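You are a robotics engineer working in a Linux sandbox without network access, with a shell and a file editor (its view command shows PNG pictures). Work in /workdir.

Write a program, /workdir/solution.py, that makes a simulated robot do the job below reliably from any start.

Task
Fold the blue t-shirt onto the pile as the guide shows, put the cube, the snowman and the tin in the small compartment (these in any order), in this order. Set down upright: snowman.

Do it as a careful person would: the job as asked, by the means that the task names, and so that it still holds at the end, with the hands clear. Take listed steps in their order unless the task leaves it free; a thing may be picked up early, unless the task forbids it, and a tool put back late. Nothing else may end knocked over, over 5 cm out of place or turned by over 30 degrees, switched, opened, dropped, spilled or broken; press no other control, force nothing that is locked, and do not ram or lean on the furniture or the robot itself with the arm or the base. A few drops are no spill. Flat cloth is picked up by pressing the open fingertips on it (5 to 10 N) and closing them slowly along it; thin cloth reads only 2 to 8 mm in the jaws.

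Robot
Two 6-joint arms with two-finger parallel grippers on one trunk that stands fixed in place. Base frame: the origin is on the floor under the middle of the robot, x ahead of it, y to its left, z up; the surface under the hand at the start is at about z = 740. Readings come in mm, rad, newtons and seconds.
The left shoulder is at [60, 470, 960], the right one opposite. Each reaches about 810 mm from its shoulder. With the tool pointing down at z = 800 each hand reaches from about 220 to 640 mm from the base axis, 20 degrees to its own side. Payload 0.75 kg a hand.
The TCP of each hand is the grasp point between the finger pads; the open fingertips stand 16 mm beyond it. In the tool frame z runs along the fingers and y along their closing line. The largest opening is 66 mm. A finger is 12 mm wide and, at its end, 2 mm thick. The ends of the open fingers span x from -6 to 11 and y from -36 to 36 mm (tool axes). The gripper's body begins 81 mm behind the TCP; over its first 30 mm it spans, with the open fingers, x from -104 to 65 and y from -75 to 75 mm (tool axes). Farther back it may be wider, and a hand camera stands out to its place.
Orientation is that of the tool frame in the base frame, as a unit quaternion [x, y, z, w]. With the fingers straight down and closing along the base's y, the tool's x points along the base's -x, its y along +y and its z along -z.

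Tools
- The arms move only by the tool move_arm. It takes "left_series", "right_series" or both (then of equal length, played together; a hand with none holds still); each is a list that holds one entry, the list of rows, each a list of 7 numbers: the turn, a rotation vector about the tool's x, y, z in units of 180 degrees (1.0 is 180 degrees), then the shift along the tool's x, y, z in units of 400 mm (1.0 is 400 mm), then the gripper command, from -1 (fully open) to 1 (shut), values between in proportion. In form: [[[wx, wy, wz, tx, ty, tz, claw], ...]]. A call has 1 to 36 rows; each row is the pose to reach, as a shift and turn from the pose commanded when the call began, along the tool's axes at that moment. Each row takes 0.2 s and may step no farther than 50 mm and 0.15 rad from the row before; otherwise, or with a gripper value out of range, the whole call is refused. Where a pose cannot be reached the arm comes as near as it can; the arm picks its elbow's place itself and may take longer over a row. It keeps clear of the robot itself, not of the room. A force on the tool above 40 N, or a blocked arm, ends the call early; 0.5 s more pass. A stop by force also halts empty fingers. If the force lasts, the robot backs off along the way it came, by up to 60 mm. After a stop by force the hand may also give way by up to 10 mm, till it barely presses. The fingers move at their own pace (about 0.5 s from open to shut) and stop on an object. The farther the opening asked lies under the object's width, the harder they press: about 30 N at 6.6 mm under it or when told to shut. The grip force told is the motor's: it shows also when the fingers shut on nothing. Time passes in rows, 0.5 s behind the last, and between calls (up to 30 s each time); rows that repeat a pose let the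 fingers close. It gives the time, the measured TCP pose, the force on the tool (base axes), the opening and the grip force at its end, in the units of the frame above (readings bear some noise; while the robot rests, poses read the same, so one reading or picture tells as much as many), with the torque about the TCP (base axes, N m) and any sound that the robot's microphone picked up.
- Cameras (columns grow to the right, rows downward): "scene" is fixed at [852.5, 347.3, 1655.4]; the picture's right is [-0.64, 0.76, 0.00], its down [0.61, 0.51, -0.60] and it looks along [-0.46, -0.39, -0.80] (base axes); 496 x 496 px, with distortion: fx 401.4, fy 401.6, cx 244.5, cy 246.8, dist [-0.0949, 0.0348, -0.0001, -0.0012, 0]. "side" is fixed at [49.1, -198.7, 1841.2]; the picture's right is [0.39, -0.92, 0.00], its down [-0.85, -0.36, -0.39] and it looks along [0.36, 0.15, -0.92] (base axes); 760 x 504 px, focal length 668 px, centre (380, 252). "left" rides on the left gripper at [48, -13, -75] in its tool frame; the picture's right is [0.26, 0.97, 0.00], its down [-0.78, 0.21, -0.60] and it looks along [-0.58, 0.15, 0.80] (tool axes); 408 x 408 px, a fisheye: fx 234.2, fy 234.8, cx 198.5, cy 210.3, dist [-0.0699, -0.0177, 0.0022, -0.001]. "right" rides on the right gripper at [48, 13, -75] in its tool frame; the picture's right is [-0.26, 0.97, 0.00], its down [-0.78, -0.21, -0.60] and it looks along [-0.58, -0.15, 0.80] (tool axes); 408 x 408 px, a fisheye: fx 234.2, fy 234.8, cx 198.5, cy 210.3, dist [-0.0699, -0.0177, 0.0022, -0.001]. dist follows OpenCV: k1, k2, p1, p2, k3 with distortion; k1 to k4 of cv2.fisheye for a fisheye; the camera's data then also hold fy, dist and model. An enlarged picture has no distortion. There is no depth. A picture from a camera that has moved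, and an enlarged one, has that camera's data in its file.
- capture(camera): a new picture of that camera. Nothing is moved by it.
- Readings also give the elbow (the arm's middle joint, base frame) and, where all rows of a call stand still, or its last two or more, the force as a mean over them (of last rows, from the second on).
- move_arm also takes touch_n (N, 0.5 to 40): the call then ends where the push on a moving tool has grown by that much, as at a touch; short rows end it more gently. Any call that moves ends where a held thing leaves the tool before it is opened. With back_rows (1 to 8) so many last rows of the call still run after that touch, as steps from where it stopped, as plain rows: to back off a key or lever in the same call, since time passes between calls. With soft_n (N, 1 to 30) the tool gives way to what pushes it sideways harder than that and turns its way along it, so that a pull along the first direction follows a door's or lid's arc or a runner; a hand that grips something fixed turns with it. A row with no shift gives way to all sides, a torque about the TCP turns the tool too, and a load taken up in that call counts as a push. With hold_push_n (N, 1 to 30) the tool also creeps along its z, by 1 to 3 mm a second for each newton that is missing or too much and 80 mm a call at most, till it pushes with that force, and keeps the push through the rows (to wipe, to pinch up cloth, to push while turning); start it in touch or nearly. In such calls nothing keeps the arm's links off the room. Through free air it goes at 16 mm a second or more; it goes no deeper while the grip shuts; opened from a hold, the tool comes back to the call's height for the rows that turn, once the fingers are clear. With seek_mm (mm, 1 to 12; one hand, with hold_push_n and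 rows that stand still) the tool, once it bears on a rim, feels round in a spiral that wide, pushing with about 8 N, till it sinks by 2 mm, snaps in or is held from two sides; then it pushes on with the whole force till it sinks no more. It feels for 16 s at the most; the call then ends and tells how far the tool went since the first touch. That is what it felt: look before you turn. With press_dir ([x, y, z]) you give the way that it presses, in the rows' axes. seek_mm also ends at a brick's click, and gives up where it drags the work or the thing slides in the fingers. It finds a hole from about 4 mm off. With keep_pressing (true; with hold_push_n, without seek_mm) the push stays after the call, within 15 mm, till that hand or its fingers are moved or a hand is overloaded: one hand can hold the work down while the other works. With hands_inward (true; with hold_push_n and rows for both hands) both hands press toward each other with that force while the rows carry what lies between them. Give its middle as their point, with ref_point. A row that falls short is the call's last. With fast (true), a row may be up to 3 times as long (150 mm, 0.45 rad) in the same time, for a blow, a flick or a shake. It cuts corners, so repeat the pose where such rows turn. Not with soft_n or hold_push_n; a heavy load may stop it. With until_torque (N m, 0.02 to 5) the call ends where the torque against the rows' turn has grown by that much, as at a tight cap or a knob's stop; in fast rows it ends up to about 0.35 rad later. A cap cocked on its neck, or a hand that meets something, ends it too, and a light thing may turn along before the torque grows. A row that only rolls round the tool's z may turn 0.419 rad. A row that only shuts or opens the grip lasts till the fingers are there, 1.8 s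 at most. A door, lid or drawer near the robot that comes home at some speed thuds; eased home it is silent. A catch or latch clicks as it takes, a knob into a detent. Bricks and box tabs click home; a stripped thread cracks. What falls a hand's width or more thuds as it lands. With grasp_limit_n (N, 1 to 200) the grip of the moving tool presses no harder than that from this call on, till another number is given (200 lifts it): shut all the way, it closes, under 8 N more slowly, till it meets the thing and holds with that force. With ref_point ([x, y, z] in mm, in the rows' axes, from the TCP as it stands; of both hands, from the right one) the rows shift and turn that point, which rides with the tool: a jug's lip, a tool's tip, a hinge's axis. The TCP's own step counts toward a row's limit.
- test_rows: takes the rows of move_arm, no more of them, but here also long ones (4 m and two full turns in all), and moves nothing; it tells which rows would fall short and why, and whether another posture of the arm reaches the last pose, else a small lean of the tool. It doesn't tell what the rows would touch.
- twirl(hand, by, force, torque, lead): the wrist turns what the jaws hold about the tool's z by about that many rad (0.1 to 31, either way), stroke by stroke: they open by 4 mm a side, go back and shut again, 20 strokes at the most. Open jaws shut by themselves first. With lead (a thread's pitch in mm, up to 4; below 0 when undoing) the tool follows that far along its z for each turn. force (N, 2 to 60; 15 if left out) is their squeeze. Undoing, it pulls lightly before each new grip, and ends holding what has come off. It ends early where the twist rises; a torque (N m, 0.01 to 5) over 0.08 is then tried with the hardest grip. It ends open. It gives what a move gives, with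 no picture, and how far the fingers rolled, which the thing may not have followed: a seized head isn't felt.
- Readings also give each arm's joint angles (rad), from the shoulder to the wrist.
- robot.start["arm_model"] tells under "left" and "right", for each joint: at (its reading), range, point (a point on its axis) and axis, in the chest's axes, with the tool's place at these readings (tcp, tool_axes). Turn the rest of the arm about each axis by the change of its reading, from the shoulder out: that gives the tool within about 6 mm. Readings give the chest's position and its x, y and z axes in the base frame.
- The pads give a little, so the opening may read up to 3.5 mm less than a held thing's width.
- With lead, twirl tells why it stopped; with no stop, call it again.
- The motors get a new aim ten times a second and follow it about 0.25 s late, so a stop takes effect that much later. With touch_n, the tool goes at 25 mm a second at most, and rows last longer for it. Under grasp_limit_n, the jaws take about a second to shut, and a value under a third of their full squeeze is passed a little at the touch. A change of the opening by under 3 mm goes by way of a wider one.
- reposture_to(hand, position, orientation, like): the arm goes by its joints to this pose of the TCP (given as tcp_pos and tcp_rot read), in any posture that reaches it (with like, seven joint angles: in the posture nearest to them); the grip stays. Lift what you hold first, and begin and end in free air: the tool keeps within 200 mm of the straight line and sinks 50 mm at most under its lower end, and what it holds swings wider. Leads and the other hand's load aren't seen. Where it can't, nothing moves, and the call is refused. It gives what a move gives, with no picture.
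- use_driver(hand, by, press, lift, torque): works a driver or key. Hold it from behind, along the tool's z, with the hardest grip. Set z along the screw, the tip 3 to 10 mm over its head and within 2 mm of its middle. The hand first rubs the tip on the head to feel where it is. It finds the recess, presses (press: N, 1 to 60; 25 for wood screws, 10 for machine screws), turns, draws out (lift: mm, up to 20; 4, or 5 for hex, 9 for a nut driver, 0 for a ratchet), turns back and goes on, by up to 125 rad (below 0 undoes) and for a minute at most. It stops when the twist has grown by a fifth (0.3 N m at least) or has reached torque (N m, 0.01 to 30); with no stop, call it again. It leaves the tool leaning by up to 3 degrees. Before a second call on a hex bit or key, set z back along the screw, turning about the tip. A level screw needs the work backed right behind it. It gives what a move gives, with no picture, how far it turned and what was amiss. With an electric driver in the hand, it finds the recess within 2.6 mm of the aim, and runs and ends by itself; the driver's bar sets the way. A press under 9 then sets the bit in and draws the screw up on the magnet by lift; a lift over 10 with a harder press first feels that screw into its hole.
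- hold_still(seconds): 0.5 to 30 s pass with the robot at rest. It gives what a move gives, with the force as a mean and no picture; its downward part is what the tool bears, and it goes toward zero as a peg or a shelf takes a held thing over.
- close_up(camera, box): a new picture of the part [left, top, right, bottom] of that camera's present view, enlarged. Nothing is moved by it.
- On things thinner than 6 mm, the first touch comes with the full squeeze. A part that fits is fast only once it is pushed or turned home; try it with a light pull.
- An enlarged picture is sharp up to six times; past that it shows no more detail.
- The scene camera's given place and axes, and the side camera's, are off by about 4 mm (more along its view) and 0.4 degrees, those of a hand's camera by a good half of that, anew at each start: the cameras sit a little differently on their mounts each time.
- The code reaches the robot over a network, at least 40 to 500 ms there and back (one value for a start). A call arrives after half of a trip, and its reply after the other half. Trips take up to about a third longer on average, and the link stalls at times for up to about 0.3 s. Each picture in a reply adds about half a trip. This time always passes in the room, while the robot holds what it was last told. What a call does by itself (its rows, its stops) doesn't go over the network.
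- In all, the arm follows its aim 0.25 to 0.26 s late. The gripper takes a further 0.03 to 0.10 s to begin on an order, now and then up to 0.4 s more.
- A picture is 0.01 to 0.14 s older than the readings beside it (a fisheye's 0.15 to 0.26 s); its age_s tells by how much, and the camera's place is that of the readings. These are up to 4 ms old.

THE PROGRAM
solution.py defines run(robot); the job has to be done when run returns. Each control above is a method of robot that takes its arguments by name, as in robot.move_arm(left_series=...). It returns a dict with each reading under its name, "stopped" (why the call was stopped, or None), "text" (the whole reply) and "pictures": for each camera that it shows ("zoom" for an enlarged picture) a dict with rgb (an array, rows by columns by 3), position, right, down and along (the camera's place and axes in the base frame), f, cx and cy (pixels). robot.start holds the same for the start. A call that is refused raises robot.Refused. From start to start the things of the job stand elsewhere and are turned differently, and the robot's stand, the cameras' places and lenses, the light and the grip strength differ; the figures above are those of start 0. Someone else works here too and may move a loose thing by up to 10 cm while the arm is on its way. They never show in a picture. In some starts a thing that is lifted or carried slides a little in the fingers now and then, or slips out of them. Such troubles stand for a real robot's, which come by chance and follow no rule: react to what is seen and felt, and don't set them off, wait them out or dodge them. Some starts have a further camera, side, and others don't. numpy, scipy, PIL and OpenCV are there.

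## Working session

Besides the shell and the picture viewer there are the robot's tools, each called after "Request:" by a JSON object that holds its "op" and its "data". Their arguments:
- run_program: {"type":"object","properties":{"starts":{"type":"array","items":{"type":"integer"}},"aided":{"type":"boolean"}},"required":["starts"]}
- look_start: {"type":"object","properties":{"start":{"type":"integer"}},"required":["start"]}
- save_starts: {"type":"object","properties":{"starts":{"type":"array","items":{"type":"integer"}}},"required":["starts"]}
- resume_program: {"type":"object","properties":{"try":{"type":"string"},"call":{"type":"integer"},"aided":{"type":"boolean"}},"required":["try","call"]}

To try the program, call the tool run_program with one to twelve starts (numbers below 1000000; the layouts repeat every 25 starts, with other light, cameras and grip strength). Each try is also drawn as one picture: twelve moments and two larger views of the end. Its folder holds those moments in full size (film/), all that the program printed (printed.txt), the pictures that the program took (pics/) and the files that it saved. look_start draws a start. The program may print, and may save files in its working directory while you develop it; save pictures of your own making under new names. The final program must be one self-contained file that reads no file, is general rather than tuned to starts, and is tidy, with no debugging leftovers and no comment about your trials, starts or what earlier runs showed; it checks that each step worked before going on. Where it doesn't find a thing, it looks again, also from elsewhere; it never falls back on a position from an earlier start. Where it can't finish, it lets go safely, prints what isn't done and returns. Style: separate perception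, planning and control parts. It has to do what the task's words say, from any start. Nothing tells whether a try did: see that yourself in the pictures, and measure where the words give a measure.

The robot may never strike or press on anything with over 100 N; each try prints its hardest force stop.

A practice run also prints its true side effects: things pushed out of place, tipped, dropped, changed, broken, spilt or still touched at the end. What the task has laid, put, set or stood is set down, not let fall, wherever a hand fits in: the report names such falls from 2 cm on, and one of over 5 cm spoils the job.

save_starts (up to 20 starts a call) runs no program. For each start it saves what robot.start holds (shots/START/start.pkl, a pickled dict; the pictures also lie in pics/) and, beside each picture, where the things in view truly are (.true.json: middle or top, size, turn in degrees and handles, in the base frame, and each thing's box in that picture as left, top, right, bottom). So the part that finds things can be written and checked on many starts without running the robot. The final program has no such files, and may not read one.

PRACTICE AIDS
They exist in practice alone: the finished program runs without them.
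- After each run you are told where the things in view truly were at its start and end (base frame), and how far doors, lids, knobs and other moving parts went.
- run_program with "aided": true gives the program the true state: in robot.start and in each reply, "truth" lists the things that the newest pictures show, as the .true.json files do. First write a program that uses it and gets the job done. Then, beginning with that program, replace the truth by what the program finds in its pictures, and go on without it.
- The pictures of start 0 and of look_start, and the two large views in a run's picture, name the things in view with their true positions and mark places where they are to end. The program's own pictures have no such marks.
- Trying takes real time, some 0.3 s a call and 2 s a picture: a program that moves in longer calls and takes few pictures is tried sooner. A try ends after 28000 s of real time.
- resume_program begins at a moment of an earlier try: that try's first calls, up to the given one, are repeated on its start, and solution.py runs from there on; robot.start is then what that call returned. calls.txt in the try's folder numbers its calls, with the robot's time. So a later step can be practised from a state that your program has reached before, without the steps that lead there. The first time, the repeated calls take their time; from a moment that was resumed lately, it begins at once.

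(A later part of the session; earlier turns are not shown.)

```bash
cd /workdir; cat src/e_plan0.py src/f_control.py
```

```text
# ======================================================================================================================
# Planning: postures
# ======================================================================================================================

ROW_SECONDS, ROW_EASY_TURN = 0.2, 0.135


class Step:
    """A waypoint of one hand. What is left out stays as it is; `press` is the force to bear on what lies below."""

    def __init__(self, position=None, rotation=None, opening=None, press=0.0, speed=230.0, seconds=0.0):
        self.position = None if position is None else np.array(position, float)
        self.rotation, self.opening, self.press, self.speed, self.seconds = rotation, opening, press, speed, seconds


def bearing(chain, position):
    """The heading from an arm's shoulder to a point."""
    return heading(np.asarray(position)[:2] - chain.shoulder[:2])


def posture_guess(chain, position, rotation):
    """Joint angles with the elbow up, near those for this pose."""
    toward, sense = bearing(chain, position), chain.axes[0, 2]
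    yaw = heading(-left_of(rotation[:2, 1]))
    return np.array([sense * np.radians(toward), 0.3, 1.6, 0.0, 1.1, -sense * np.radians(wrap(yaw - toward))])


def hidden_share(chain, q, eye, points):
    """The share of the points that an arm in this posture hides from the eye."""
    tip, rot, _, joints = chain.forward(q)
    body = tip - 125 * rot[:, 2]
    parts = [(joints[0] - 60 * UP, joints[1], 70), (joints[1], joints[2], 55), (joints[2], joints[4], 55),
             (joints[4], body, 70), (body, body - 50 * rot[:, 0], 90), (body, tip, 45)]
    rays = unit(points - eye)
    hidden = np.zeros(len(points), bool)
    for a, b, radius in parts:
        offsets = np.linspace(a, b, 8) - eye
        hidden |= ((offsets ** 2).sum(1) - (rays @ offsets.T) ** 2 < radius ** 2).any(1)
    return hidden.mean()


def rest_pose(chain, hand, eye, points):
    """A pose beside the work from which the arm hides the least of these points."""
    bearings = (0, 30, 60, 90, 115) if hand == "left" else (0, 20, 40)
    options = []
    for toward in bearings:
        for radius, z in ((250, 940), (430, 920)):
            position = at(chain.shoulder[:2] + radius * direction(toward), z)
            q = chain.inverse(position, tool(toward), posture_guess(chain, position, tool(toward)))
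            options.append((hidden_share(chain, q, eye, points) + abs(toward) * 2e-4, position, tool(toward)))
    return min(options, key=lambda option: option[0])[1:]


def clearance(arms, poses):
    """The room between the two arms at these poses, given by hand."""
    (a, a_radii), (b, b_radii) = [arms[hand].chain.balls(*poses[hand]) for hand in HANDS]
    return (np.linalg.norm(a[:, None] - b, axis=-1) - a_radii[:, None] - b_radii).min()


def kept_apart(arms, ways, room=14.0):
    """Tips the hands of two lists of Steps away from each other wherever they would come too close."""
    for pair in zip(*[ways[hand] for hand in HANDS]):
        axis = at(left_of(unit((pair[0].position - pair[1].position)[:2])), 0)
        for angle in np.radians(np.arange(0, 25, 1.0)):
            poses = {hand: (step.position, turn(SIDE[hand] * angle * axis) @ step.rotation)
                     for hand, step in zip(HANDS, pair)}
            if clearance(arms, poses) > room:
                break
        for hand, step in zip(HANDS, pair):
            step.rotation = poses[hand][1]
    return ways


def leaned(chain, position, rotation):
    """The rotation, pitched about its closing line just as far as the arm needs to reach the position."""
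    options = [rotation @ turn([0, np.radians(sense * lean), 0]) for lean in np.arange(0, 46, 2.5) for sense in (-1, 1)]
    strains = chain.strain(np.asarray(position, float), np.array(options)[:, :, 2])
    return options[np.maximum(strains, 0).argmin()]


def tilted(chain, position, yaw, lean=0.0):
    """The hand at this yaw, leaning away from its shoulder by as near to `lean` as the arm can."""
    toward = direction(bearing(chain, position))
    leans = np.radians(np.arange(-15.0, 80.0, 0.5))
    strains = chain.strain(np.asarray(position, float), np.c_[np.outer(np.sin(leans), toward), -np.cos(leans)])
    best = leans[(np.maximum(strains, 0) + 0.01 * np.abs(leans - np.radians(lean))).argmin()]
    return turn(-best * at(left_of(toward), 0)) @ tool(yaw)


def eased(chain, position, rotation):
    """The rotation, tipped toward or away from the shoulder just as far as the arm needs to reach the position."""
    axis = at(left_of(direction(bearing(chain, position))), 0)
    angles = np.radians([sense * angle for angle in np.arange(0, 50, 1.5) for sense in (-1, 1)])
    options = np.array([turn(angle * axis) @ rotation for angle in angles])
    return options[np.maximum(chain.strain(np.asarray(position, float), options[:, :, 2]), 0).argmin()]


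def yaw_of(rotation):
    """The yaw that a leaning hand has once it is set upright."""
    axis = np.cross(rotation[:, 2], -UP)
    return heading(-(turn(unit(axis) * np.arccos(np.clip(-rotation[2, 2], -1, 1))) @ rotation)[:, 0])


def lean_of(rotation):
    return float(np.degrees(np.arccos(np.clip(-rotation[2, 2], -1, 1))))


class Grip:
    """Where to take hold: the point, the heading to close along and how far that may be off, and the opening.

    With `scoop` the fingers slant toward that heading by so many degrees. The hand goes on to `end` as it closes.
    """

    def __init__(self, point, closing, opening, slack=20.0, z=TABLE + 2, scoop=0.0, yaw=None):
        self.point, self.closing, self.opening = np.array(point[:2], float), closing, opening
        self.slack, self.z, self.scoop, self.yaw = slack, z, scoop, yaw
        self.end, self.rotation = self.point, None

    @classmethod
    def on_edge(cls, edge, inward, bite, margin=7.0, **more):
        """One finger lands `bite` inside a cloth's edge and stays there while the other sweeps the edge up to it."""
        grip = cls(edge + (bite - margin) / 2 * inward, heading(inward), bite + margin, **more)
        grip.opening /= np.cos(np.radians(grip.scoop))
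        grip.end = edge + (bite - 2) * inward
        return grip

    def options(self, chain):
        """Rotations of the hand for this grip, the best first, each with its cost."""
        position, options = at(self.point, self.z), []
        pitches = np.arange(-35.0, 46.0, 5.0)
        for offset in np.arange(-self.slack, self.slack + 1, 5.0):
            slant = turn(-np.radians(self.scoop) * at(direction(self.closing + offset + 90), 0))
            for yaw in (self.closing + offset + 90, self.closing + offset - 90):
                if self.yaw is not None and abs(wrap(yaw - self.yaw)) > 90:
                    continue
                roll = abs(wrap(yaw - bearing(chain, position)))
                fingers = np.c_[np.outer(np.sin(np.radians(pitches)), direction(yaw)), -np.cos(np.radians(pitches))]
                for pitch, strain in zip(pitches, chain.strain(position, fingers @ slant.T)):
                    cost = 20 * max(strain, 0) + 0.4 * abs(pitch) + 0.5 * abs(offset) + 0.15 * roll
                    options.append((cost + 3 * max(0, roll - 120), yaw, pitch, slant))
        options.sort(key=lambda option: option[0])
        return [(cost, slant @ tool(yaw, pitch)) for cost, yaw, pitch, slant in options[:150]]


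def orient_grips(arms, grips):
    """Gives each Grip its rotation, such that two hands stay clear of each other. Returns the cost."""
    options = {hand: grip.options(arms[hand].chain) for hand, grip in grips.items()}
    if len(grips) == 1:
        (hand, grip), = grips.items()
        cost, grip.rotation = options[hand][0]
        return cost
    balls = {hand: [arms[hand].chain.balls(at(grips[hand].end, grips[hand].z), rotation) for _, rotation in choice]
             for hand, choice in options.items()}
    left, right = [np.array([centres for centres, _ in balls[hand]], np.float32) for hand in HANDS]
    radii = balls["left"][0][1]
    rooms = np.array([(np.linalg.norm(one[:, None] - right[:, None], axis=-1) - radii[:, None] - radii).min((1, 2))
                      for one in left])
    costs = np.add.outer(*[[cost for cost, _ in options[hand]] for hand in HANDS]) + 8 * np.maximum(18 - rooms, 0)
    for hand, index in zip(HANDS, np.unravel_index(costs.argmin(), costs.shape)):
        grips[hand].rotation = options[hand][index][1]
    return costs.min()


def glide_steps(arms, ways, speed, lean):
    """One Step a row for each hand along its way, a list of (position, yaw); the hands lean as their reach asks."""
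    count = max(map(len, ways.values()))
    marks = np.linspace(0, count, 12 * count + 1)
    poses, cost = {}, np.full(len(marks) - 1, 1e-6)
    for hand, way in ways.items():
        arm = arms[hand]
        knots = np.array([[*arm.position, yaw_of(arm.rotation)]] + [[*position, yaw] for position, yaw in way])
        toward = np.array([bearing(arm.chain, knot) for knot in knots])
        knots[:, 3] = toward + wrap(knots[:, 3] - toward)
        path = np.array([np.interp(marks, np.arange(len(knots)), column) for column in knots.T]).T
        shifts = np.linalg.norm(np.diff(path[:, :3], axis=0), axis=1)
        rotations = [tilted(arm.chain, point[:3], point[3], lean) for point in path]
        mismatch = turn_vector(rotations[0].T @ arm.rotation)
        fading = np.clip(1 - np.r_[0, np.cumsum(shifts + 1e-3)] / min(90.0, shifts.sum() + 1e-3), 0, 1)
        rotations = [rotation @ turn(share * mismatch) for rotation, share in zip(rotations, fading)]
        turns = np.array([norm(turn_vector(a.T @ b)) for a, b in zip(rotations, rotations[1:])])
        cost = np.maximum(cost, np.maximum(shifts / (speed * ROW_SECONDS), turns / ROW_EASY_TURN))
        poses[hand] = path[:, :3], rotations
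    clock = np.r_[0, np.cumsum(cost)]
    ticks = np.interp(np.linspace(0, clock[-1], int(np.ceil(clock[-1])) + 1)[1:], clock, np.arange(len(marks)))
    steps = {hand: [] for hand in ways}
    for tick in ticks:
        k = min(int(tick), len(marks) - 2)
        for hand, (path, rotations) in poses.items():
            rotation = rotations[k] @ turn((tick - k) * turn_vector(rotations[k].T @ rotations[k + 1]))
            steps[hand].append(Step(path[k] + (tick - k) * (path[k + 1] - path[k]), rotation))
    return steps


def view_pose(chain, target, height, closest=150.0):
    """A pose from which the hand's camera looks down on the target, past the fingers, as steeply as it can."""
    toward = bearing(chain, target)
    for back in np.arange(closest, 600, 10.0):
        eye = at(np.asarray(target)[:2] - back * direction(toward), TABLE + height)
        rotation = tool(toward, np.degrees(np.arctan2(back, height)) - 5)
        position = eye - rotation @ (48, 0, -91)
        if chain.strain(position, rotation[:, 2]) < -8:
            break
    return position, rotation


def calibration_poses(chain, hand):
    """Varied poses low over the table, from which the hand's camera sees bare wood."""
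    poses = []
    for x, y, z, twist, pitch in ((400, 230, 900, 0, 0), (320, 190, 880, -65, 0), (480, 170, 890, 10, 30),
                                  (430, 110, 880, 70, 0), (330, 0, 880, -40, 25), (470, 40, 890, 20, 35),
                                  (380, 90, 870, -70, 10), (520, 260, 890, 55, 15)):
        position = np.array([x, SIDE[hand] * y, z], float)
        rotation = tool(bearing(chain, position) + SIDE[hand] * twist, pitch)
        poses.append((position, leaned(chain, position, rotation)))
    return poses


# ======================================================================================================================
# Control
# ======================================================================================================================

class Arm:
    """Turns true poses of one hand into commands, making up for the sag and the friction of its soft joints."""

    FRICTION = np.radians([0.17, 0.74, 0.58, 0.08, 0.15, 0.46])
    COMPLIANCE = np.array([2.5, 2.0, 4.5, 40.0, 25.0, 40.0]) * 1e-3
    DROOP = np.radians([0.0, 0.2, -0.4, 0.0, 0.0, 0.0])
    REVERSAL = np.radians(0.15)

    def __init__(self, name, start):
        self.name = name
        self.chain = Chain(start["arm_model"][name], np.array(start["chest position"]))
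        self.read(start)
        self.calibration = Calibration(self.chain, self.q, Picture(start["pictures"][name]))
        self.opening, self.least_gap, self.synced = self.gap, None, False
        self.restart()

    def read(self, reply):
        self.q = np.array(reply[self.name + "_joint angles"])[Chain.JOINTS]
        self.gap = reply[self.name + "_opening"]
        self.force = np.array(reply[self.name + "_wrist_force"])

    def sag(self, q):
        return self.DROOP + self.COMPLIANCE * self.chain.weight_torques(q)

    def restart(self):
        """Takes the present readings for the aim, when the last command is not known."""
        self.aim_q, self.sliding, self.trim, self.press = self.q.copy(), np.zeros(6), np.zeros(6), 0.0
        self.position, self.rotation = self.pose()
        self.command = self.chain.forward(self.q - self.sag(self.q))[:2]

    def pose(self):
        return self.calibration.pose(self.q)

    def aim(self, position, rotation, press):
        """The command that takes the hand on to this pose."""
        q = self.calibration.readings(position, rotation, self.aim_q)
        self.sliding = np.clip(self.sliding + (q - self.aim_q) / self.REVERSAL, -1, 1)
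        self.aim_q, self.position, self.rotation, self.press = q, position, rotation, press
        lead = self.FRICTION * self.sliding - self.sag(q) + self.trim
        if press:
            lead -= self.COMPLIANCE * self.chain.jacobian(q)[2][2] * press / 1000
        return self.chain.forward(q + lead)[:2]

    def row(self, command, opening):
        (tip, rot), (new_tip, new_rot) = self.command, command
        shift = (new_tip - TIP * new_rot[:, 2] - tip + TIP * rot[:, 2]) @ rot
        claw = np.clip(1 - 2 * opening / OPEN, -1, 1)
        return [float(v) for v in (*turn_vector(rot.T @ new_rot) / np.pi, *shift / 400, claw)]


class Rig:
    """Both arms and the cameras."""

    ROW_SHIFT, ROW_TURN, CALL_ROWS = 49.0, 0.147, 36

    def __init__(self, robot):
        self.robot = robot
        self.arms = {hand: Arm(hand, robot.start) for hand in HANDS}
        self.scene = Picture(robot.start["pictures"]["scene"])
        self.hand_cameras = {hand: Picture(robot.start["pictures"][hand]) for hand in HANDS}
        self.table, self.wood = TableMap(), {}

    def note(self, reply):
        for arm in self.arms.values():
            arm.read(reply)
        return reply

    def wait(self, seconds=0.5):
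        self.note(self.robot.hold_still(seconds=seconds))

    def swing(self, hand, position, rotation):
        """Goes by the joints to a pose in free air. After it the arm's command is known exactly."""
        arm = self.arms[hand]
        q = arm.calibration.readings(np.array(position, float), rotation, posture_guess(arm.chain, position, rotation))
        tip, rot = arm.chain.forward(q - arm.sag(q))[:2]
        self.note(self.robot.reposture_to(hand=hand, position=(tip - TIP * rot[:, 2]).tolist(),
                                          orientation=Rotation.from_matrix(rot).as_quat().tolist(),
                                          like=np.insert(q, 2, 0.0).tolist()))
        arm.restart()
        arm.command, arm.synced = (tip, rot), True

    def move(self, ease=True, **steps):
        """Plays one Step or a list of them for each hand named; the hands pass their n-th steps together."""
        steps = {hand: way if isinstance(way, list) else [way] for hand, way in steps.items()}
        count = max(map(len, steps.values()))
        rows = []
        for k in range(count):
            now = {hand: way[k] if k < len(way) else Step(press=way[-1].press) for hand, way in steps.items()}
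            rows += self.interpolate(now, ease and k == count - 1)
        while rows:
            rows = self.within_limits(rows)
            rows = rows[self.play(rows[:self.CALL_ROWS]):]

    def travel(self, **steps):
        """Takes empty hands to a Step each: together, or one after the other where they would come too close."""
        def crowding(order):
            poses, total = {hand: (arm.position, arm.rotation) for hand, arm in self.arms.items()}, 0.0
            for group in order:
                starts = dict(poses)
                for u in np.linspace(0.1, 1, 10):
                    for hand in group:
                        (position, rotation), step = starts[hand], steps[hand]
                        poses[hand] = (position + u * (step.position - position),
                                       rotation @ turn(u * turn_vector(rotation.T @ step.rotation)))
                    total = max(total, 30 - clearance(self.arms, poses))
            return total + 3 * len(order)

        hands = list(steps)
        for group in min([hands], [[hand] for hand in hands], [[hand] for hand in hands[::-1]], key=crowding):
            self.move(**{hand: steps[hand] for hand in group})

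    def glide(self, speed=225.0, lean=0.0, then=(), **ways):
        """Takes hands smoothly through lists of (position, yaw) and then through Steps; they lean to keep apart."""
        options = []
        for more in (0, 10, 20, 30, 40):
            steps = glide_steps(self.arms, ways, speed, lean + more)
            options.append((self.least_room(steps), steps))
            if options[-1][0] > 12:
                break
        steps = max(options, key=lambda option: option[0])[1]
        self.move(not then, **{hand: way + list(then) for hand, way in steps.items()})

    def least_room(self, steps):
        rooms = []
        for row in zip(*steps.values()):
            poses = {hand: (arm.position, arm.rotation) for hand, arm in self.arms.items()}
            poses.update({hand: (step.position, step.rotation) for hand, step in zip(steps, row)})
            rooms.append(clearance(self.arms, poses))
        return min(rooms)

    def interpolate(self, steps, ease):
        spans, count = {}, 1.0
        for hand, step in steps.items():
            arm = self.arms[hand]
            shift = np.zeros(3) if step.position is None else step.position - arm.position
            twist = np.zeros(3) if step.rotation is None else turn_vector(arm.rotation.T @ step.rotation)
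            opening = arm.opening if step.opening is None else step.opening
            spans[hand] = arm.position, shift, arm.rotation, twist, arm.opening, opening, arm.press, step.press
            count = max(count, norm(shift) / step.speed / ROW_SECONDS, norm(twist) / ROW_EASY_TURN,
                        step.seconds / ROW_SECONDS)
        count = int(np.ceil(count - 0.05))
        shares = list(np.arange(1, count + 1) / count)
        if ease and max(norm(span[1]) + 200 * norm(span[3]) for span in spans.values()) > 12 * count:
            shares.insert(-1, 1 - 0.25 / count)
        rows = []
        for u in shares:
            rows.append({})
            for hand, (position, shift, rotation, twist, open_from, open_to, press_from, press_to) in spans.items():
                arm = self.arms[hand]
                arm.opening = open_from + u * (open_to - open_from)
                press = press_from + u * (press_to - press_from)
                rows[-1][hand] = arm.aim(position + u * shift, rotation @ turn(u * twist), press), arm.opening
        return rows

    def within_limits(self, rows):
        """Splits the rows that step farther than the robot allows."""
        last, result = {hand: self.arms[hand].command for hand in rows[0]}, []
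        for row in rows:
            moves, parts = {}, 1
            for hand, ((tip, rot), _) in row.items():
                moves[hand] = tip - last[hand][0], turn_vector(last[hand][1].T @ rot)
                shift = moves[hand][0] - TIP * (rot[:, 2] - last[hand][1][:, 2])
                parts = max(parts, norm(shift) / self.ROW_SHIFT, norm(moves[hand][1]) / self.ROW_TURN)
            parts = int(np.ceil(parts))
            for u in np.arange(1, parts + 1) / parts:
                result.append({hand: ((last[hand][0] + u * shift, last[hand][1] @ turn(u * twist)), row[hand][1])
                               for hand, (shift, twist) in moves.items()})
            last = {hand: row[hand][0] for hand in row}
        return result

    def play(self, rows):
        """Sends rows to the robot and tells how many it got through."""
        arms = [self.arms[hand] for hand in rows[0]]
        reply = self.note(self.robot.move_arm(
            **{arm.name + "_series": [[arm.row(*row[arm.name]) for row in rows]] for arm in arms}))
        stopped, short = reply["stopped"], re.search(r".*short by.*", reply["text"])
        for arm in arms:
            arm.command = arm.chain.forward(arm.q)[:2] if stopped else rows[-1][arm.name][0]
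            arm.synced &= not (stopped or short)
        lost = [arm for arm in self.arms.values() if arm.least_gap is not None and arm.gap < arm.least_gap]
        shifted = re.search(r"row (\d+).*left the tool", stopped or "")
        if not lost and not short and (shifted or not stopped):
            return max(1, int(shifted.group(1))) if shifted else len(rows)
        self.wait()
        for arm in arms:
            command = arm.command
            arm.restart()
            arm.command = arm.command if short else command
        for arm in lost:
            arm.least_gap = None
        raise Halted(f"the {lost[0].name} hand lost its hold" if lost else stopped or short.group(0))

    def trim(self, *hands):
        """At rest in free air: lets the next commands make up for what the hand is still off its aim."""
        for hand in hands:
            arm = self.arms[hand]
            arm.trim = arm.trim + arm.aim_q - arm.q

    def hand_picture(self, hand, box=None):
        """A picture from a hand at rest, with the camera's true pose."""
        reply = self.robot.close_up(camera=hand, box=box) if box else self.robot.capture(camera=hand)
        picture = Picture(reply["pictures"]["zoom" if box else hand], self.wood.get(hand))
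        picture.position, picture.axes = self.arms[hand].calibration.camera(self.arms[hand].q)
        return picture

    def learn_wood(self, camera, pictures):
        """Notes the tint that bare wood has to a camera."""
        image, seen = Grid((300, 600), (-150, 450), 2.0).view(pictures, TABLE)
        self.wood[camera] = wood_tint(tints(image), seen)[:2]
        for picture in pictures:
            picture.wood = self.wood[camera]

    def scene_pictures(self, points, tile):
        """Enlarged scene pictures, each of at most `tile` pixels of the whole view, that cover these points."""
        size = np.array(self.scene.rgb.shape[1::-1])
        pixels = np.clip(self.scene.project(points), 0, size - 1)
        low, high = pixels.min(0), pixels.max(0)
        counts = np.maximum(np.ceil((high - low) / tile), 1).astype(int)
        span = max(((high - low) / counts).max(), 40)
        pictures = []
        for cell in np.ndindex(*counts):
            centre = low + (np.array(cell) + 0.5) * (high - low) / counts
            if (np.abs(pixels - centre) <= span / 2 + 1).all(1).any():
                box = np.r_[np.maximum(centre - 0.53 * span, 0), np.minimum(centre + 0.53 * span + 1, size)]
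                reply = self.robot.close_up(camera="scene", box=[int(v) for v in box])
                pictures.append(Picture(reply["pictures"]["zoom"], self.wood.get("scene")))
        return pictures


class Halted(Trouble):
    """A move that ended early."""
```

```bash
cd /workdir; cat src/f_hands.py src/g_setup.py; echo ------; cat dev/u15.py dev/e15.py
```

```text
def pinch(rig, grips, press=7.0, hover=25.0):
    """Takes hold of cloth: the open fingertips press on it and close slowly. Tells whether every hand holds some."""
    if any(grip.rotation is None for grip in grips.values()):
        orient_grips(rig.arms, grips)
    rig.travel(**{hand: Step(at(grip.point, grip.z + hover + 45), grip.rotation, grip.opening)
                  for hand, grip in grips.items()})
    rig.move(**{hand: Step(at(grip.point, grip.z + hover), speed=150) for hand, grip in grips.items()})
    rig.trim(*grips)
    steps = {}
    for hand, grip in grips.items():
        z = grip.z + 8 * abs(grip.rotation[2, 0]) + grip.opening / 2 * abs(grip.rotation[2, 1])
        low = z - grip.opening / 2 * abs(grip.rotation[2, 1])
        steps[hand] = [Step(at(grip.point, z), speed=80), Step(press=press, seconds=0.4),
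                       Step(at(grip.end + 4 * unit(grip.end - grip.point), low), press=press, opening=0, seconds=1.0)]
    rig.move(False, **steps)
    for hand in grips:
        arm = rig.arms[hand]
        arm.trim, arm.least_gap = np.zeros(6), CLOTH_GAP if arm.gap > CLOTH_GAP else None
    return all(rig.arms[hand].least_gap for hand in grips)


def let_go(rig, away, opening=30.0):
    """Opens hands and takes each away through its list of shifts."""
    steps = {}
    for hand, shifts in away.items():
        arm = rig.arms[hand]
        arm.least_gap, steps[hand] = None, [Step(opening=opening, seconds=0.4)]
        for shift in shifts:
            position = arm.position + shift
            steps[hand].append(Step(position, eased(arm.chain, position, arm.rotation), speed=150))
    rig.move(**steps)


def lay_off(rig, onward, opening=36.0):
    """Lets go of laid cloth: one finger stays while the other opens the way `onward`, so the edge can unroll there."""
    steps = {}
    for hand, way in onward.items():
        arm = rig.arms[hand]
        free = arm.position + at(way * opening / 2, 2)
        arm.least_gap = None
        steps[hand] = [Step(position, eased(arm.chain, position, arm.rotation), opening, speed=120, seconds=0.6)
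                       for position in (free, free + at(way * 5, 55))]
    rig.move(**steps)


def stretch(rig, most, pull=8.0):
    """Draws the hands apart till the cloth between them holds them back. Gives the span at which it is just taut."""
    left, right = rig.arms["left"], rig.arms["right"]
    while True:
        between = left.position - right.position
        lag = norm(between) - norm(left.pose()[0] - right.pose()[0])
        if lag > pull or norm(between) > most:
            return norm(between) - lag - 6
        rig.move(**{hand: Step(rig.arms[hand].position + SIDE[hand] * 6 * unit(between)) for hand in HANDS})


def abreast(rig, stations, span):
    """Ways for both hands, `span` apart along y, whose middle passes these points."""
    between = rig.arms["left"].position - rig.arms["right"].position
    return {hand: [(np.add(station, (0, SIDE[hand] * span / 2, 0)),
                    yaw_of(rig.arms[hand].rotation) + wrap(90 - heading(between))) for station in stations]
            for hand in HANDS}


# ======================================================================================================================
# The job: getting to know the table and the arms
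# ======================================================================================================================

def table_points(x_range, y_range, pitch):
    return Grid(x_range, y_range, pitch).points(TABLE).reshape(-1, 3)


def rest(rig, hand):
    """Takes a hand out of the scene camera's view of the work."""
    work = table_points((250, 700), (-550, 450), 40)
    rig.swing(hand, *rest_pose(rig.arms[hand].chain, hand, rig.scene.position, work))


def map_table(rig):
    for hand in HANDS:
        rest(rig, hand)
    pictures = rig.scene_pictures(table_points((180, 820), (-620, 680), 20), 110)
    rig.table.add(pictures)
    rig.learn_wood("scene", pictures)
    return pictures


def calibrate(rig, hand):
    """Shows the hand's camera the table from varied poses, and learns from that how the arm's readings are off."""
    arm = rig.arms[hand]
    poses = calibration_poses(arm.chain, hand)
    rig.swing(hand, poses[0][0] + 50 * UP, poses[0][1])
    pictures = []
    for position, rotation in poses:
        rig.move(**{hand: Step(position, rotation)})
        rig.wait()
        first = len(arm.calibration.sightings) < 2
        pictures.append(rig.hand_picture(hand))
        sighting = rig.table.locate(pictures[-1], (35, 12, 4) if first else (10, 4))
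        if sighting:
            arm.calibration.learn(arm.q, *sighting)
            arm.position, arm.rotation = arm.calibration.pose(arm.aim_q)
    rig.learn_wood(hand, pictures)
    if len(arm.calibration.sightings) < 4:
        raise Trouble(f"the {hand} hand's camera does not find its place over the table")


def hand_views(rig, hand, points, tiles=1):
    """Enlarged pictures from a hand at rest that cover these points as far as it sees them."""
    whole = rig.hand_cameras[hand]
    whole.position, whole.axes = rig.arms[hand].calibration.camera(rig.arms[hand].q)
    pixels = np.clip(whole.project(points), 8, np.array(whole.rgb.shape[1::-1]) - 8)
    low, high = pixels.min(0), pixels.max(0)
    edges = np.linspace(low[0], high[0], tiles + 1)
    return [rig.hand_picture(hand, [int(v) for v in (a - 3, low[1], b + 3, high[1])]) for a, b in zip(edges, edges[1:])]


def look_down(rig, centre, radius, height=420.0, hands=HANDS, tiles=2):
    """Empty hands look down at a part of the table. Gives each one's pictures."""
    poses = {hand: view_pose(rig.arms[hand].chain, centre, height, 170 if len(hands) > 1 else 0) for hand in hands}
    rig.travel(**{hand: Step(*pose, OPEN) for hand, pose in poses.items()})
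    for hand in hands:
        if not rig.arms[hand].synced:
            rig.swing(hand, *poses[hand])
    rig.wait()
    ring = np.array([at(centre[:2] + radius * direction(a), TABLE) for a in range(0, 360, 20)])
    return [hand_views(rig, hand, ring, tiles) for hand in hands]
------
def by_sleeves(rig,shirt,near,y0,tag,variant):
    tips=shirt.tips(); c=shirt.points.mean(0); tip,inw=max(tips,key=lambda t:norm(t[0]-c)-0.25*(t[0]-c)[1]); x=near+150
    if len(shirt.points)>55000: tip,inw=max(tips,key=lambda t:-0.8*t[0][0]-t[0][1] if t[0][1]<shirt.points[:,1].min()+55 else -1e9)
    L,R=rig.arms['left'],rig.arms['right']
    rig.move(left=Step([330,380+y0,1000],tool(-30,30)))
    if not pinch(rig,dict(right=Grip(tip+15*inw,heading(inw)+90,46,30)),hover=45): return let_go(rig,dict(right=[60*UP]))
    rig.glide(right=[(R.position+90*UP,yaw_of(R.rotation)),([x,y0,1050],50),([x-20,y0+130,1190],60),([x-20,y0+170,1080],60),([x,y0+50,1030],55),([x,y0-230,950],35)])
    c=np.array([x,y0+40.]); V=look_down(rig,c,170,330,('left',),1); s=Shirt(Grid.around(c,170),V); tip=s.points[s.points[:,1].argmax()]; inw=s.inward(tip)
    pinch(rig,dict(left=Grip(tip+13*inw,heading(inw)+90,36,45))); hang_and_lay(rig,near,y0,variant)
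def hang_and_lay(rig,near,y0,pull):
    L,R=rig.arms['left'],rig.arms['right']; span=min(norm(L.position-R.position)+30,310)
    rig.glide(lean=15,left=[(L.position+60*UP,yaw_of(L.rotation)),([near+270,y0+span/2,1040],-60)],right=[(R.position+40*UP,35),([near+270,y0-span/2,1040],60)])
    span=stretch(rig,430)
    rig.glide(lean=15,**abreast(rig,[(near+320,y0,990),(near+180,y0,830),(near+50,y0,756)],span))
    if pull is not None:
        p=L.position; y=yaw_of(L.rotation); d=np.array([*pull,0.])
        rig.glide(speed=130,lean=15,left=[(p+0.25*d+30*UP,y),(p+0.7*d+25*UP,y+20),(p+d-4*UP,y+35)])
    let_go(rig,{h:[(0,SIDE[h]*15,60)] for h in HANDS},35)
def sleeve_profile(shirt,side):
    edge=shirt.width/2; vs=np.arange(edge+7,edge+62,2.); us=np.array([shirt.along(side*v)[0] for v in vs]); ok=~np.isnan(us); vs,us=vs[ok],us[ok]
    rise=np.maximum.accumulate(us)-us; k=rise.argmax(); notch=us[:k+1].argmax()
    return rise[k],vs[notch]-edge,shirt.frame.world(us[k],side*vs[k])
def retake(rig,shirt,near,y0):
    grips={}; F=shirt.frame
    for side in (1,-1):
        hand='left' if side*F.across[1]>0 else 'right'; rise,notch,apex=sleeve_profile(shirt,side)
        if rise>2.5: grips[hand]=Grip.on_edge(apex,shirt.inward(apex),15,slack=15)
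        else:
            sl=shirt.sleeve(side); tip=F.world(*sl[(sl[:,0]+0.7*side*sl[:,1]).argmax()]); inw=shirt.inward(tip); grips[hand]=Grip(tip+13*inw,heading(inw)+90,36,45)
    if not pinch(rig,grips): return let_go(rig,{h:[60*UP] for h in HANDS})
    hang_and_lay(rig,near,y0,None)
def by_shoulders(rig,shirt,collar,near,y0,tag):
    grips={}; F=(collar or shirt).frame
    for side in (1,-1):
        hand='left' if side*F.across[1]>0 else 'right'
        if collar:
            v=side*(112 if hand=='left' else 128); grips[hand]=Grip.on_edge(F.world(collar.along(v)[1],v),direction(F.angle+180+side*25),14,slack=20)
        else:
            rise,notch,_=sleeve_profile(shirt,side); v=side*(shirt.width/2+(12 if rise>1.5 else 17)); p=F.world(shirt.along(v)[0],v)
            slope=(shirt.along(v+side*8)[0]-shirt.along(v-side*4)[0])/12; inw=unit(F.along-side*F.across*np.clip(slope,-0.3,0.35))
            grips[hand]=Grip.on_edge(p,inw,14 if rise>1.5 else 17,slack=15)
    if not pinch(rig,grips): return let_go(rig,{h:[60*UP] for h in HANDS})
    L,R=rig.arms['left'],rig.arms['right']; span=min(norm(L.position-R.position),265)
    ways=abreast(rig,[(near+100,y0,1000),(near+5,y0,1100)],span)
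    rig.glide(lean=15 if collar else 0,**{h:[(rig.arms[h].position+50*UP,yaw_of(rig.arms[h].rotation))]+w for h,w in ways.items()})
    span=stretch(rig,span+50,6)
    rig.glide(lean=15 if collar else 0,**abreast(rig,[(near-25,y0,1060),(near+60,y0,1000),(near+190,y0,830),(near+(290 if collar else 280),y0,750)],span))
    lay_off(rig,{h:np.array([1.,0]) for h in HANDS},28)
def arc(rig,hand,start,end,height,count=8,over=0,twist=np.zeros(3)):
    arm=rig.arms[hand]; steps=[]
    for a in np.arange(1,count+1)/count*np.pi:
        p=start+(end-start)*(1-np.cos(a))/2+(UP*height+over*at(unit((end-start)[:2]),0))*np.sin(a); steps.append(Step(p,eased(arm.chain,p,turn(twist*a/np.pi)@arm.rotation),speed=150))
    return steps
def see_hamper(rig,guess,name,with_shirt=False):
    V=look_down(rig,np.array(guess),215,400,('right',),1); keep(name,dict(V=[[p.__dict__ for p in v] for v in V],things=dict(rig.robot.things)))
    g=Grid.around(guess,220,0.8); save(name,bright(g.view(V[0],790 if with_shirt else 764)[0]))
    H=Hamper(V[0],pile_place(V[0],Grid.around(guess,230,2.0),with_shirt)); H.views=V[0]; log(rig,f'{name} {r0(H.origin)} {H.angle:.1f} c={H.contrast:.2f}'); return H
def slide(rig,H,poses):
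    R=rig.arms['right']; total=poses[-1][2]-H.angle
    options=[H.angle-90,H.angle+90]; yaw=min(options,key=lambda y:max(abs(wrap(y-20)),abs(wrap(y-20)+total)))
    p=H.world(Hamper.DIVIDER,0); rot=leaned(R.chain,at(p,750),tool(yaw))
    rig.travel(right=Step(at(p,850),rot,22)); rig.move(right=Step(at(p,785),speed=150)); rig.trim('right')
    rig.move(right=[Step(at(p,751),speed=70),Step(opening=0,seconds=0.8)]); log(rig,'rim','right')
    last=np.array([*H.origin,H.angle]); steps=[]
    for pose in np.array(poses,float):
        n=int(max(norm(pose[:2]-last[:2])/18,abs(pose[2]-last[2])/7,1))+1
        for q in np.linspace(last,pose,n+1)[1:]: steps.append(Step(at(Frame(q,q[2]).world(Hamper.DIVIDER,0),752),turn(UP*np.radians(q[2]-H.angle))@rot))
        last=pose
    rig.move(right=steps); log(rig,'slid','right'); R.trim=np.zeros(6); let_go(rig,dict(right=[70*UP]),20)
def firm(rig,grips,**k):
    if pinch(rig,grips,**k): return True
    again={h:g for h,g in grips.items() if not rig.arms[h].least_gap}; let_go(rig,{h:[45*UP] for h in again},30)
    for g in again.values(): d=direction(g.closing); g.point=g.point+5*d; g.end=g.end+9*d; g.opening+=8
    return pinch(rig,again,**k)
def side_fold(rig,shirt,F,side,variant,layer):
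    shirt.set_frame(F); same='left' if side>0 else 'right'; other='right' if side>0 else 'left'; inward=-side*F.across; k=(1+side)//2; line=80
    axis=at(left_of(inward),0)*np.pi/180; u=max(45,292-F.origin[0])
    hem=Grip.on_edge(F.world(u,shirt.across(u)[k]),inward,16,slack=10,scoop=-15)
    sl=shirt.sleeve(side); tip=sl[(side*sl[:,1]).argmax()]; u=tip[0]-16
    cuff=Grip.on_edge(F.world(u,shirt.across(u)[k]),inward,22,slack=10,scoop=22)
    grips={same:cuff,other:hem} if variant==0 else {same:cuff}
    firm(rig,grips); steps={}
    for h,g in grips.items():
        r=side*F.local(g.end)[1]-line; end=at(g.end+inward*(2*r-(8 if g is hem else 4))+F.along*(22 if variant else 0),TABLE+(11 if g is hem else 12+layer)); start=at(g.end,TABLE+3)
        steps[h]=arc(rig,h,start,end,42,8,28) if g is hem else arc(rig,h,start,end,0.58*r)
    rig.move(**steps); log(rig,'folded',*grips)
    lay_off(rig,{h:inward for h in grips},32)
def slanted(arm,position,inward,scoop,yaw):
    return eased(arm.chain,position,turn(-np.radians(scoop)*at(direction(inward+90),0))@tool(yaw))
def draw_out(rig,outward,opening,back):
    steps={}
    for h,o in outward.items():
        arm=rig.arms[h]; arm.least_gap=None; rise=opening/2*abs(arm.rotation[2,1]); p=arm.position
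        ps=[p+at(o*opening/2*0.8,rise),p+at(o*back,rise+6),p+at(o*(back+12),rise+60)]
        steps[h]=[Step(q,eased(arm.chain,q,arm.rotation),opening,speed=110,seconds=0.6) for q in ps]
    rig.move(**steps)
def side_grips(shirt,u,bite,scoop,yaw,phi=0):
    F=shirt.frame
    return {h:Grip.on_edge(F.world(u,shirt.across(u)[int(h=='left')]),direction(F.angle-SIDE[h]*(90+phi)),bite,8,slack=0,scoop=scoop,yaw=F.angle+yaw) for h in HANDS}
def length_fold(rig,shirt,variant):
    F=shirt.frame; ways={}; fold=(shirt.length-26)/2; arms=rig.arms; over=variant<2
    if variant==0: grips={h:Grip.on_edge(F.world(shirt.along(SIDE[h]*70)[1],SIDE[h]*70),direction(F.angle+180+SIDE[h]*30),18,slack=10) for h in HANDS}
    elif variant==1: grips=side_grips(shirt,min(shirt.along(v)[1] for v in (-68,68))-20,22,30,0,15)
    else: grips=side_grips(shirt,max(24,303-F.origin[0]),22,25,180)
    firm(rig,grips)
    for h,g in grips.items():
        u,v=F.local(g.end); target=2*fold-u; a,b=at(g.end,TABLE+3),at(F.world(target,v),TABLE+(18 if over else 24))
        if variant==0: ways[h]=arc(rig,h,a,b,95,12,0,UP*np.radians(-SIDE[h]*50)); continue
        ways[h]=[]
        for t in np.arange(1,15)/14:
            p=a+(b-a)*(1-np.cos(np.pi*t))/2+UP*90*np.sin(np.pi*t); yaw=-SIDE[h]*(15+130*t if over else 180*(1-t))
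            ways[h].append(Step(p,slanted(arms[h],p,F.angle-SIDE[h]*(90+(15-20*t if over else 0)),(30-8*t if over else 25+10*t)+15*np.sin(np.pi*t),F.angle+yaw),speed=150))
    rig.move(**kept_apart(arms,ways)); log(rig,'length',*HANDS); scene_shot(rig,'length',[*F.world(100 if over else 230,0),760],170)
    if variant==0: lay_off(rig,{h:-F.along for h in HANDS})
    else: draw_out(rig,{h:SIDE[h]*F.across for h in HANDS},32,30)
def low_view(rig,hand,name,c,z):
    arm=rig.arms[hand]; toward=bearing(arm.chain,c)
    for back in range(200,330,10):
        eye=at(np.array(c[:2])-back*direction(toward),z+135); rot=tool(toward,np.degrees(np.arctan2(back,135))-14); p=eye-rot@(48,0,-91)
        if arm.chain.strain(p,rot[:,2])<0: break
    else: eye=at(np.array(c[:2])-190*direction(toward),z+150); rot=eased(arm.chain,eye,tool(toward,22)); p=eye-rot@(48,0,-91); rot=eased(arm.chain,p,rot)
    rig.travel(**{hand:Step(p,rot,OPEN)}); rig.wait(); ring=np.array([at(c[:2]+115*direction(a),z) for a in range(0,360,20)])
    save(name,bright(hand_views(rig,hand,ring)[0].rgb))
def transfer(rig,shirt,P,variant):
    F=shirt.frame; arms=rig.arms; top=Hamper.PILE_TOP; flip=variant==2; sense=1 if flip else -1
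    pivot=np.median([shirt.along(v)[int(not flip)] for v in (-30,0,30)]); corner=np.mean([shirt.along(v)[int(flip)] for v in (-64,64)])
    u=corner-sense*(62 if variant==1 else 26); bite,scoop=(38,34) if variant==1 else (28,30)
    grips=side_grips(shirt,u,bite,scoop,0,20*flip); note('u',r0([pivot,corner,u]))
    firm(rig,grips,hover=40); scene_shot(rig,'t_pinch',at(F.world(pivot+sense*90,0),760),150)
    r=abs(u-pivot); spin=wrap(P.angle-F.angle-180); edge=-80; ways={h:[] for h in HANDS}; down={h:[] for h in HANDS}
    steep=(75,45,90)[variant]; high=top+r*np.sin(np.radians(steep))+(22,40,22)[variant]
    for h,g in grips.items():
        v=F.local(g.end)[1]
        def add(w,p,a,turned):
            yaw=-SIDE[h]*(20+a/180*(140 if h=='left' else 116)) if flip else SIDE[h]*a*(0.8,0.4)[variant]
            w[h].append(Step(p,slanted(arms[h],p,F.angle+turned-SIDE[h]*90,scoop+18*np.sin(np.radians(a)),F.angle+turned+yaw),speed=140))
        for a in np.linspace(0,steep,8)[1:]: add(ways,at(F.world(pivot+sense*r*np.cos(np.radians(a)),v),TABLE+5+(r-2)*np.sin(np.radians(a))),a,0)
        c=r*np.cos(np.radians(steep)); a,b=at(F.world(pivot+sense*c,v),high),at(P.world(edge+(8,25,4)[variant],-v),high)
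        for t in np.linspace(0,1,6): add(ways,a+(b-a)*t,steep,spin*t)
        for a in np.linspace(min(steep,80),0,8):
            share=a/steep; add(down,at(P.world(edge+r*np.cos(np.radians(a))-(18,45,0)[variant]*share**2,-v),top+8+(r-6)*np.sin(np.radians(a))),180-a if flip else a,spin)
    kept_apart(arms,ways); kept_apart(arms,down); note('room',r0([rig.least_room(ways),rig.least_room(down)]),'r',r0(r))
    rig.move(**ways); log(rig,'over '+truth_shirt(rig),*HANDS); scene_shot(rig,'t_over',at(P.world(edge,0),high-80),150)
    rig.move(**down); log(rig,'laid',*HANDS); scene_shot(rig,'t_laid',at(P.origin,800),150)
    draw_out(rig,{h:-SIDE[h]*P.across for h in HANDS},46,bite+8)
def pat(rig,P):
    R=rig.arms['right']; steps=[]
    for u,v,yaw in ((-62,-35,0),(-62,35,0),(-25,-62,90),(40,-62,90),(40,62,90),(-25,62,90)):
        p=P.world(u,v); rot=leaned(R.chain,at(p,800),tool(P.angle-180+yaw))
        steps+=[Step(at(p,845),rot,56),Step(at(p,788),speed=110),Step(seconds=0.3),Step(at(p,845),speed=200)]
    rig.travel(right=steps[0]); rig.move(right=steps[1:])
def measure(rig,H,P,name):
    H=see_hamper(rig,H.origin+(40,0),name,True); g=Grid.around(P.frame.origin,140)
    B=Folded(g.where(filled(largest(footprint(g,[H.views],794)))),P.frame.angle); note('blue',r0([*P.frame.local(B.frame.origin),B.frame.angle-P.frame.angle,B.length,B.width])); note(rig.robot.things['blue baby t-shirt'])
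    low_view(rig,'left',name+'_low',P.frame.origin,795); rig.move(left=Step([330,380,1000],tool(-30,30)))
def main(robot):
    rig=setup(robot); near=max(rig.edge+22,272); y0=0; c=[near+170,y0]; n=rig.number//25%4*3+[3,20,22].index(rig.number%25)
    sides,fold,carry=[(0,0,0),(0,1,1),(0,2,2),(1,1,0),(0,2,2),(0,0,1),(0,2,2),(0,1,0),(1,0,1),(0,1,1),(0,0,0),(1,2,2)][n]; note('variants',sides,fold,carry)
    for k in range(7):
        s=top(rig,f'top{k}',c); hem=len(s.points)>48000 and s.square_end((222,278),range(360)); collar=s.collar()
        sleeves=hem and [len(s.sleeve(i)) for i in (1,-1)]; note('hem',hem and r0([*s.frame.origin,s.frame.angle,s.width,s.length]),sleeves,s.print_shows,bool(collar))
        if hem and s.length>318 and min(sleeves)>(2600 if k<4 else 1000) and abs(wrap(s.frame.angle))<15: break
        if k==5: return
        try:
            if hem and abs(wrap(s.frame.angle))>140 and min(sleeves)>700:
                pr=[sleeve_profile(s,i)[:2] for i in (1,-1)]; note('profile',r0(pr))
                if any(a>2.5 and b<20 for a,b in pr): retake(rig,s,near,y0)
                else: by_shoulders(rig,s,None,near,y0,f'g{k}')
            elif collar and abs(wrap(collar.frame.angle))<50 and not(hem and s.length>318): by_shoulders(rig,s,collar,near,y0,f'g{k}')
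            else: by_sleeves(rig,s,near,y0,f'g{k}',None)
        except Halted as e: note('HALT',e); let_go(rig,{h:[60*UP] for h in HANDS})
    F=s.frame; save('flat',cv2.imread(f'top{k}.jpg')[...,::-1])
    def attempt(f,*a):
        try: f(rig,*a)
        except Halted as e: note('HALT',e); let_go(rig,{h:[60*UP] for h in HANDS}); return False
        return True
    for side,name in ((1,'side1'),(-1,'side2')):
        for k in range(2):
            attempt(side_fold,s,F,side,sides,5*(side<0)); s=top(rig,name,c); s.width=250; s.set_frame(F)
            if len(s.sleeve(side))<300: break
    note('sides',[r0(np.nan_to_num(s.across(u))) for u in range(15,310,40)])
    s.centre_on_sides(15,280); F=s.frame; s.length=s.u.max(); attempt(length_fold,s,fold); s=top(rig,'half',c,z=750); s.set_frame(F); note('size',r0([s.u.min(),s.u.max(),s.v.min(),s.v.max()]))
    rig.move(right=Step([330,-380,1000],tool(30,30))); low_view(rig,'left','half_low',s.points.mean(0),755)
    t=rig.robot.things['brown gift hamper']['centre']; rig.move(left=Step([330,380,1000],tool(-30,30)))
    H=see_hamper(rig,t[:2],'ham0'); edge=s.points[:,1].min(); a=wrap(H.angle); H.angle=a; y=min(H.origin[1],edge-215)
    slide(rig,H,[(405,y,a),(405,y,180),(372,y,180),(372,edge-145,180)]); H=see_hamper(rig,(372,edge-145),'ham2'); P=pile_on(H,H.views); note('pile',r0([*H.local(P.frame.origin),P.frame.angle-H.angle,P.length,P.width]))
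    s.centre_on_sides(s.u.min()+25,s.u.max()-45); rig.travel(left=Step([400,200,950],tool(-40,20))); attempt(transfer,s,P.frame,carry)
    rig.move(left=Step([330,380,1000],tool(-30,30))); measure(rig,H,P,'ham3'); attempt(pat,P.frame); measure(rig,H,P,'ham4')
```

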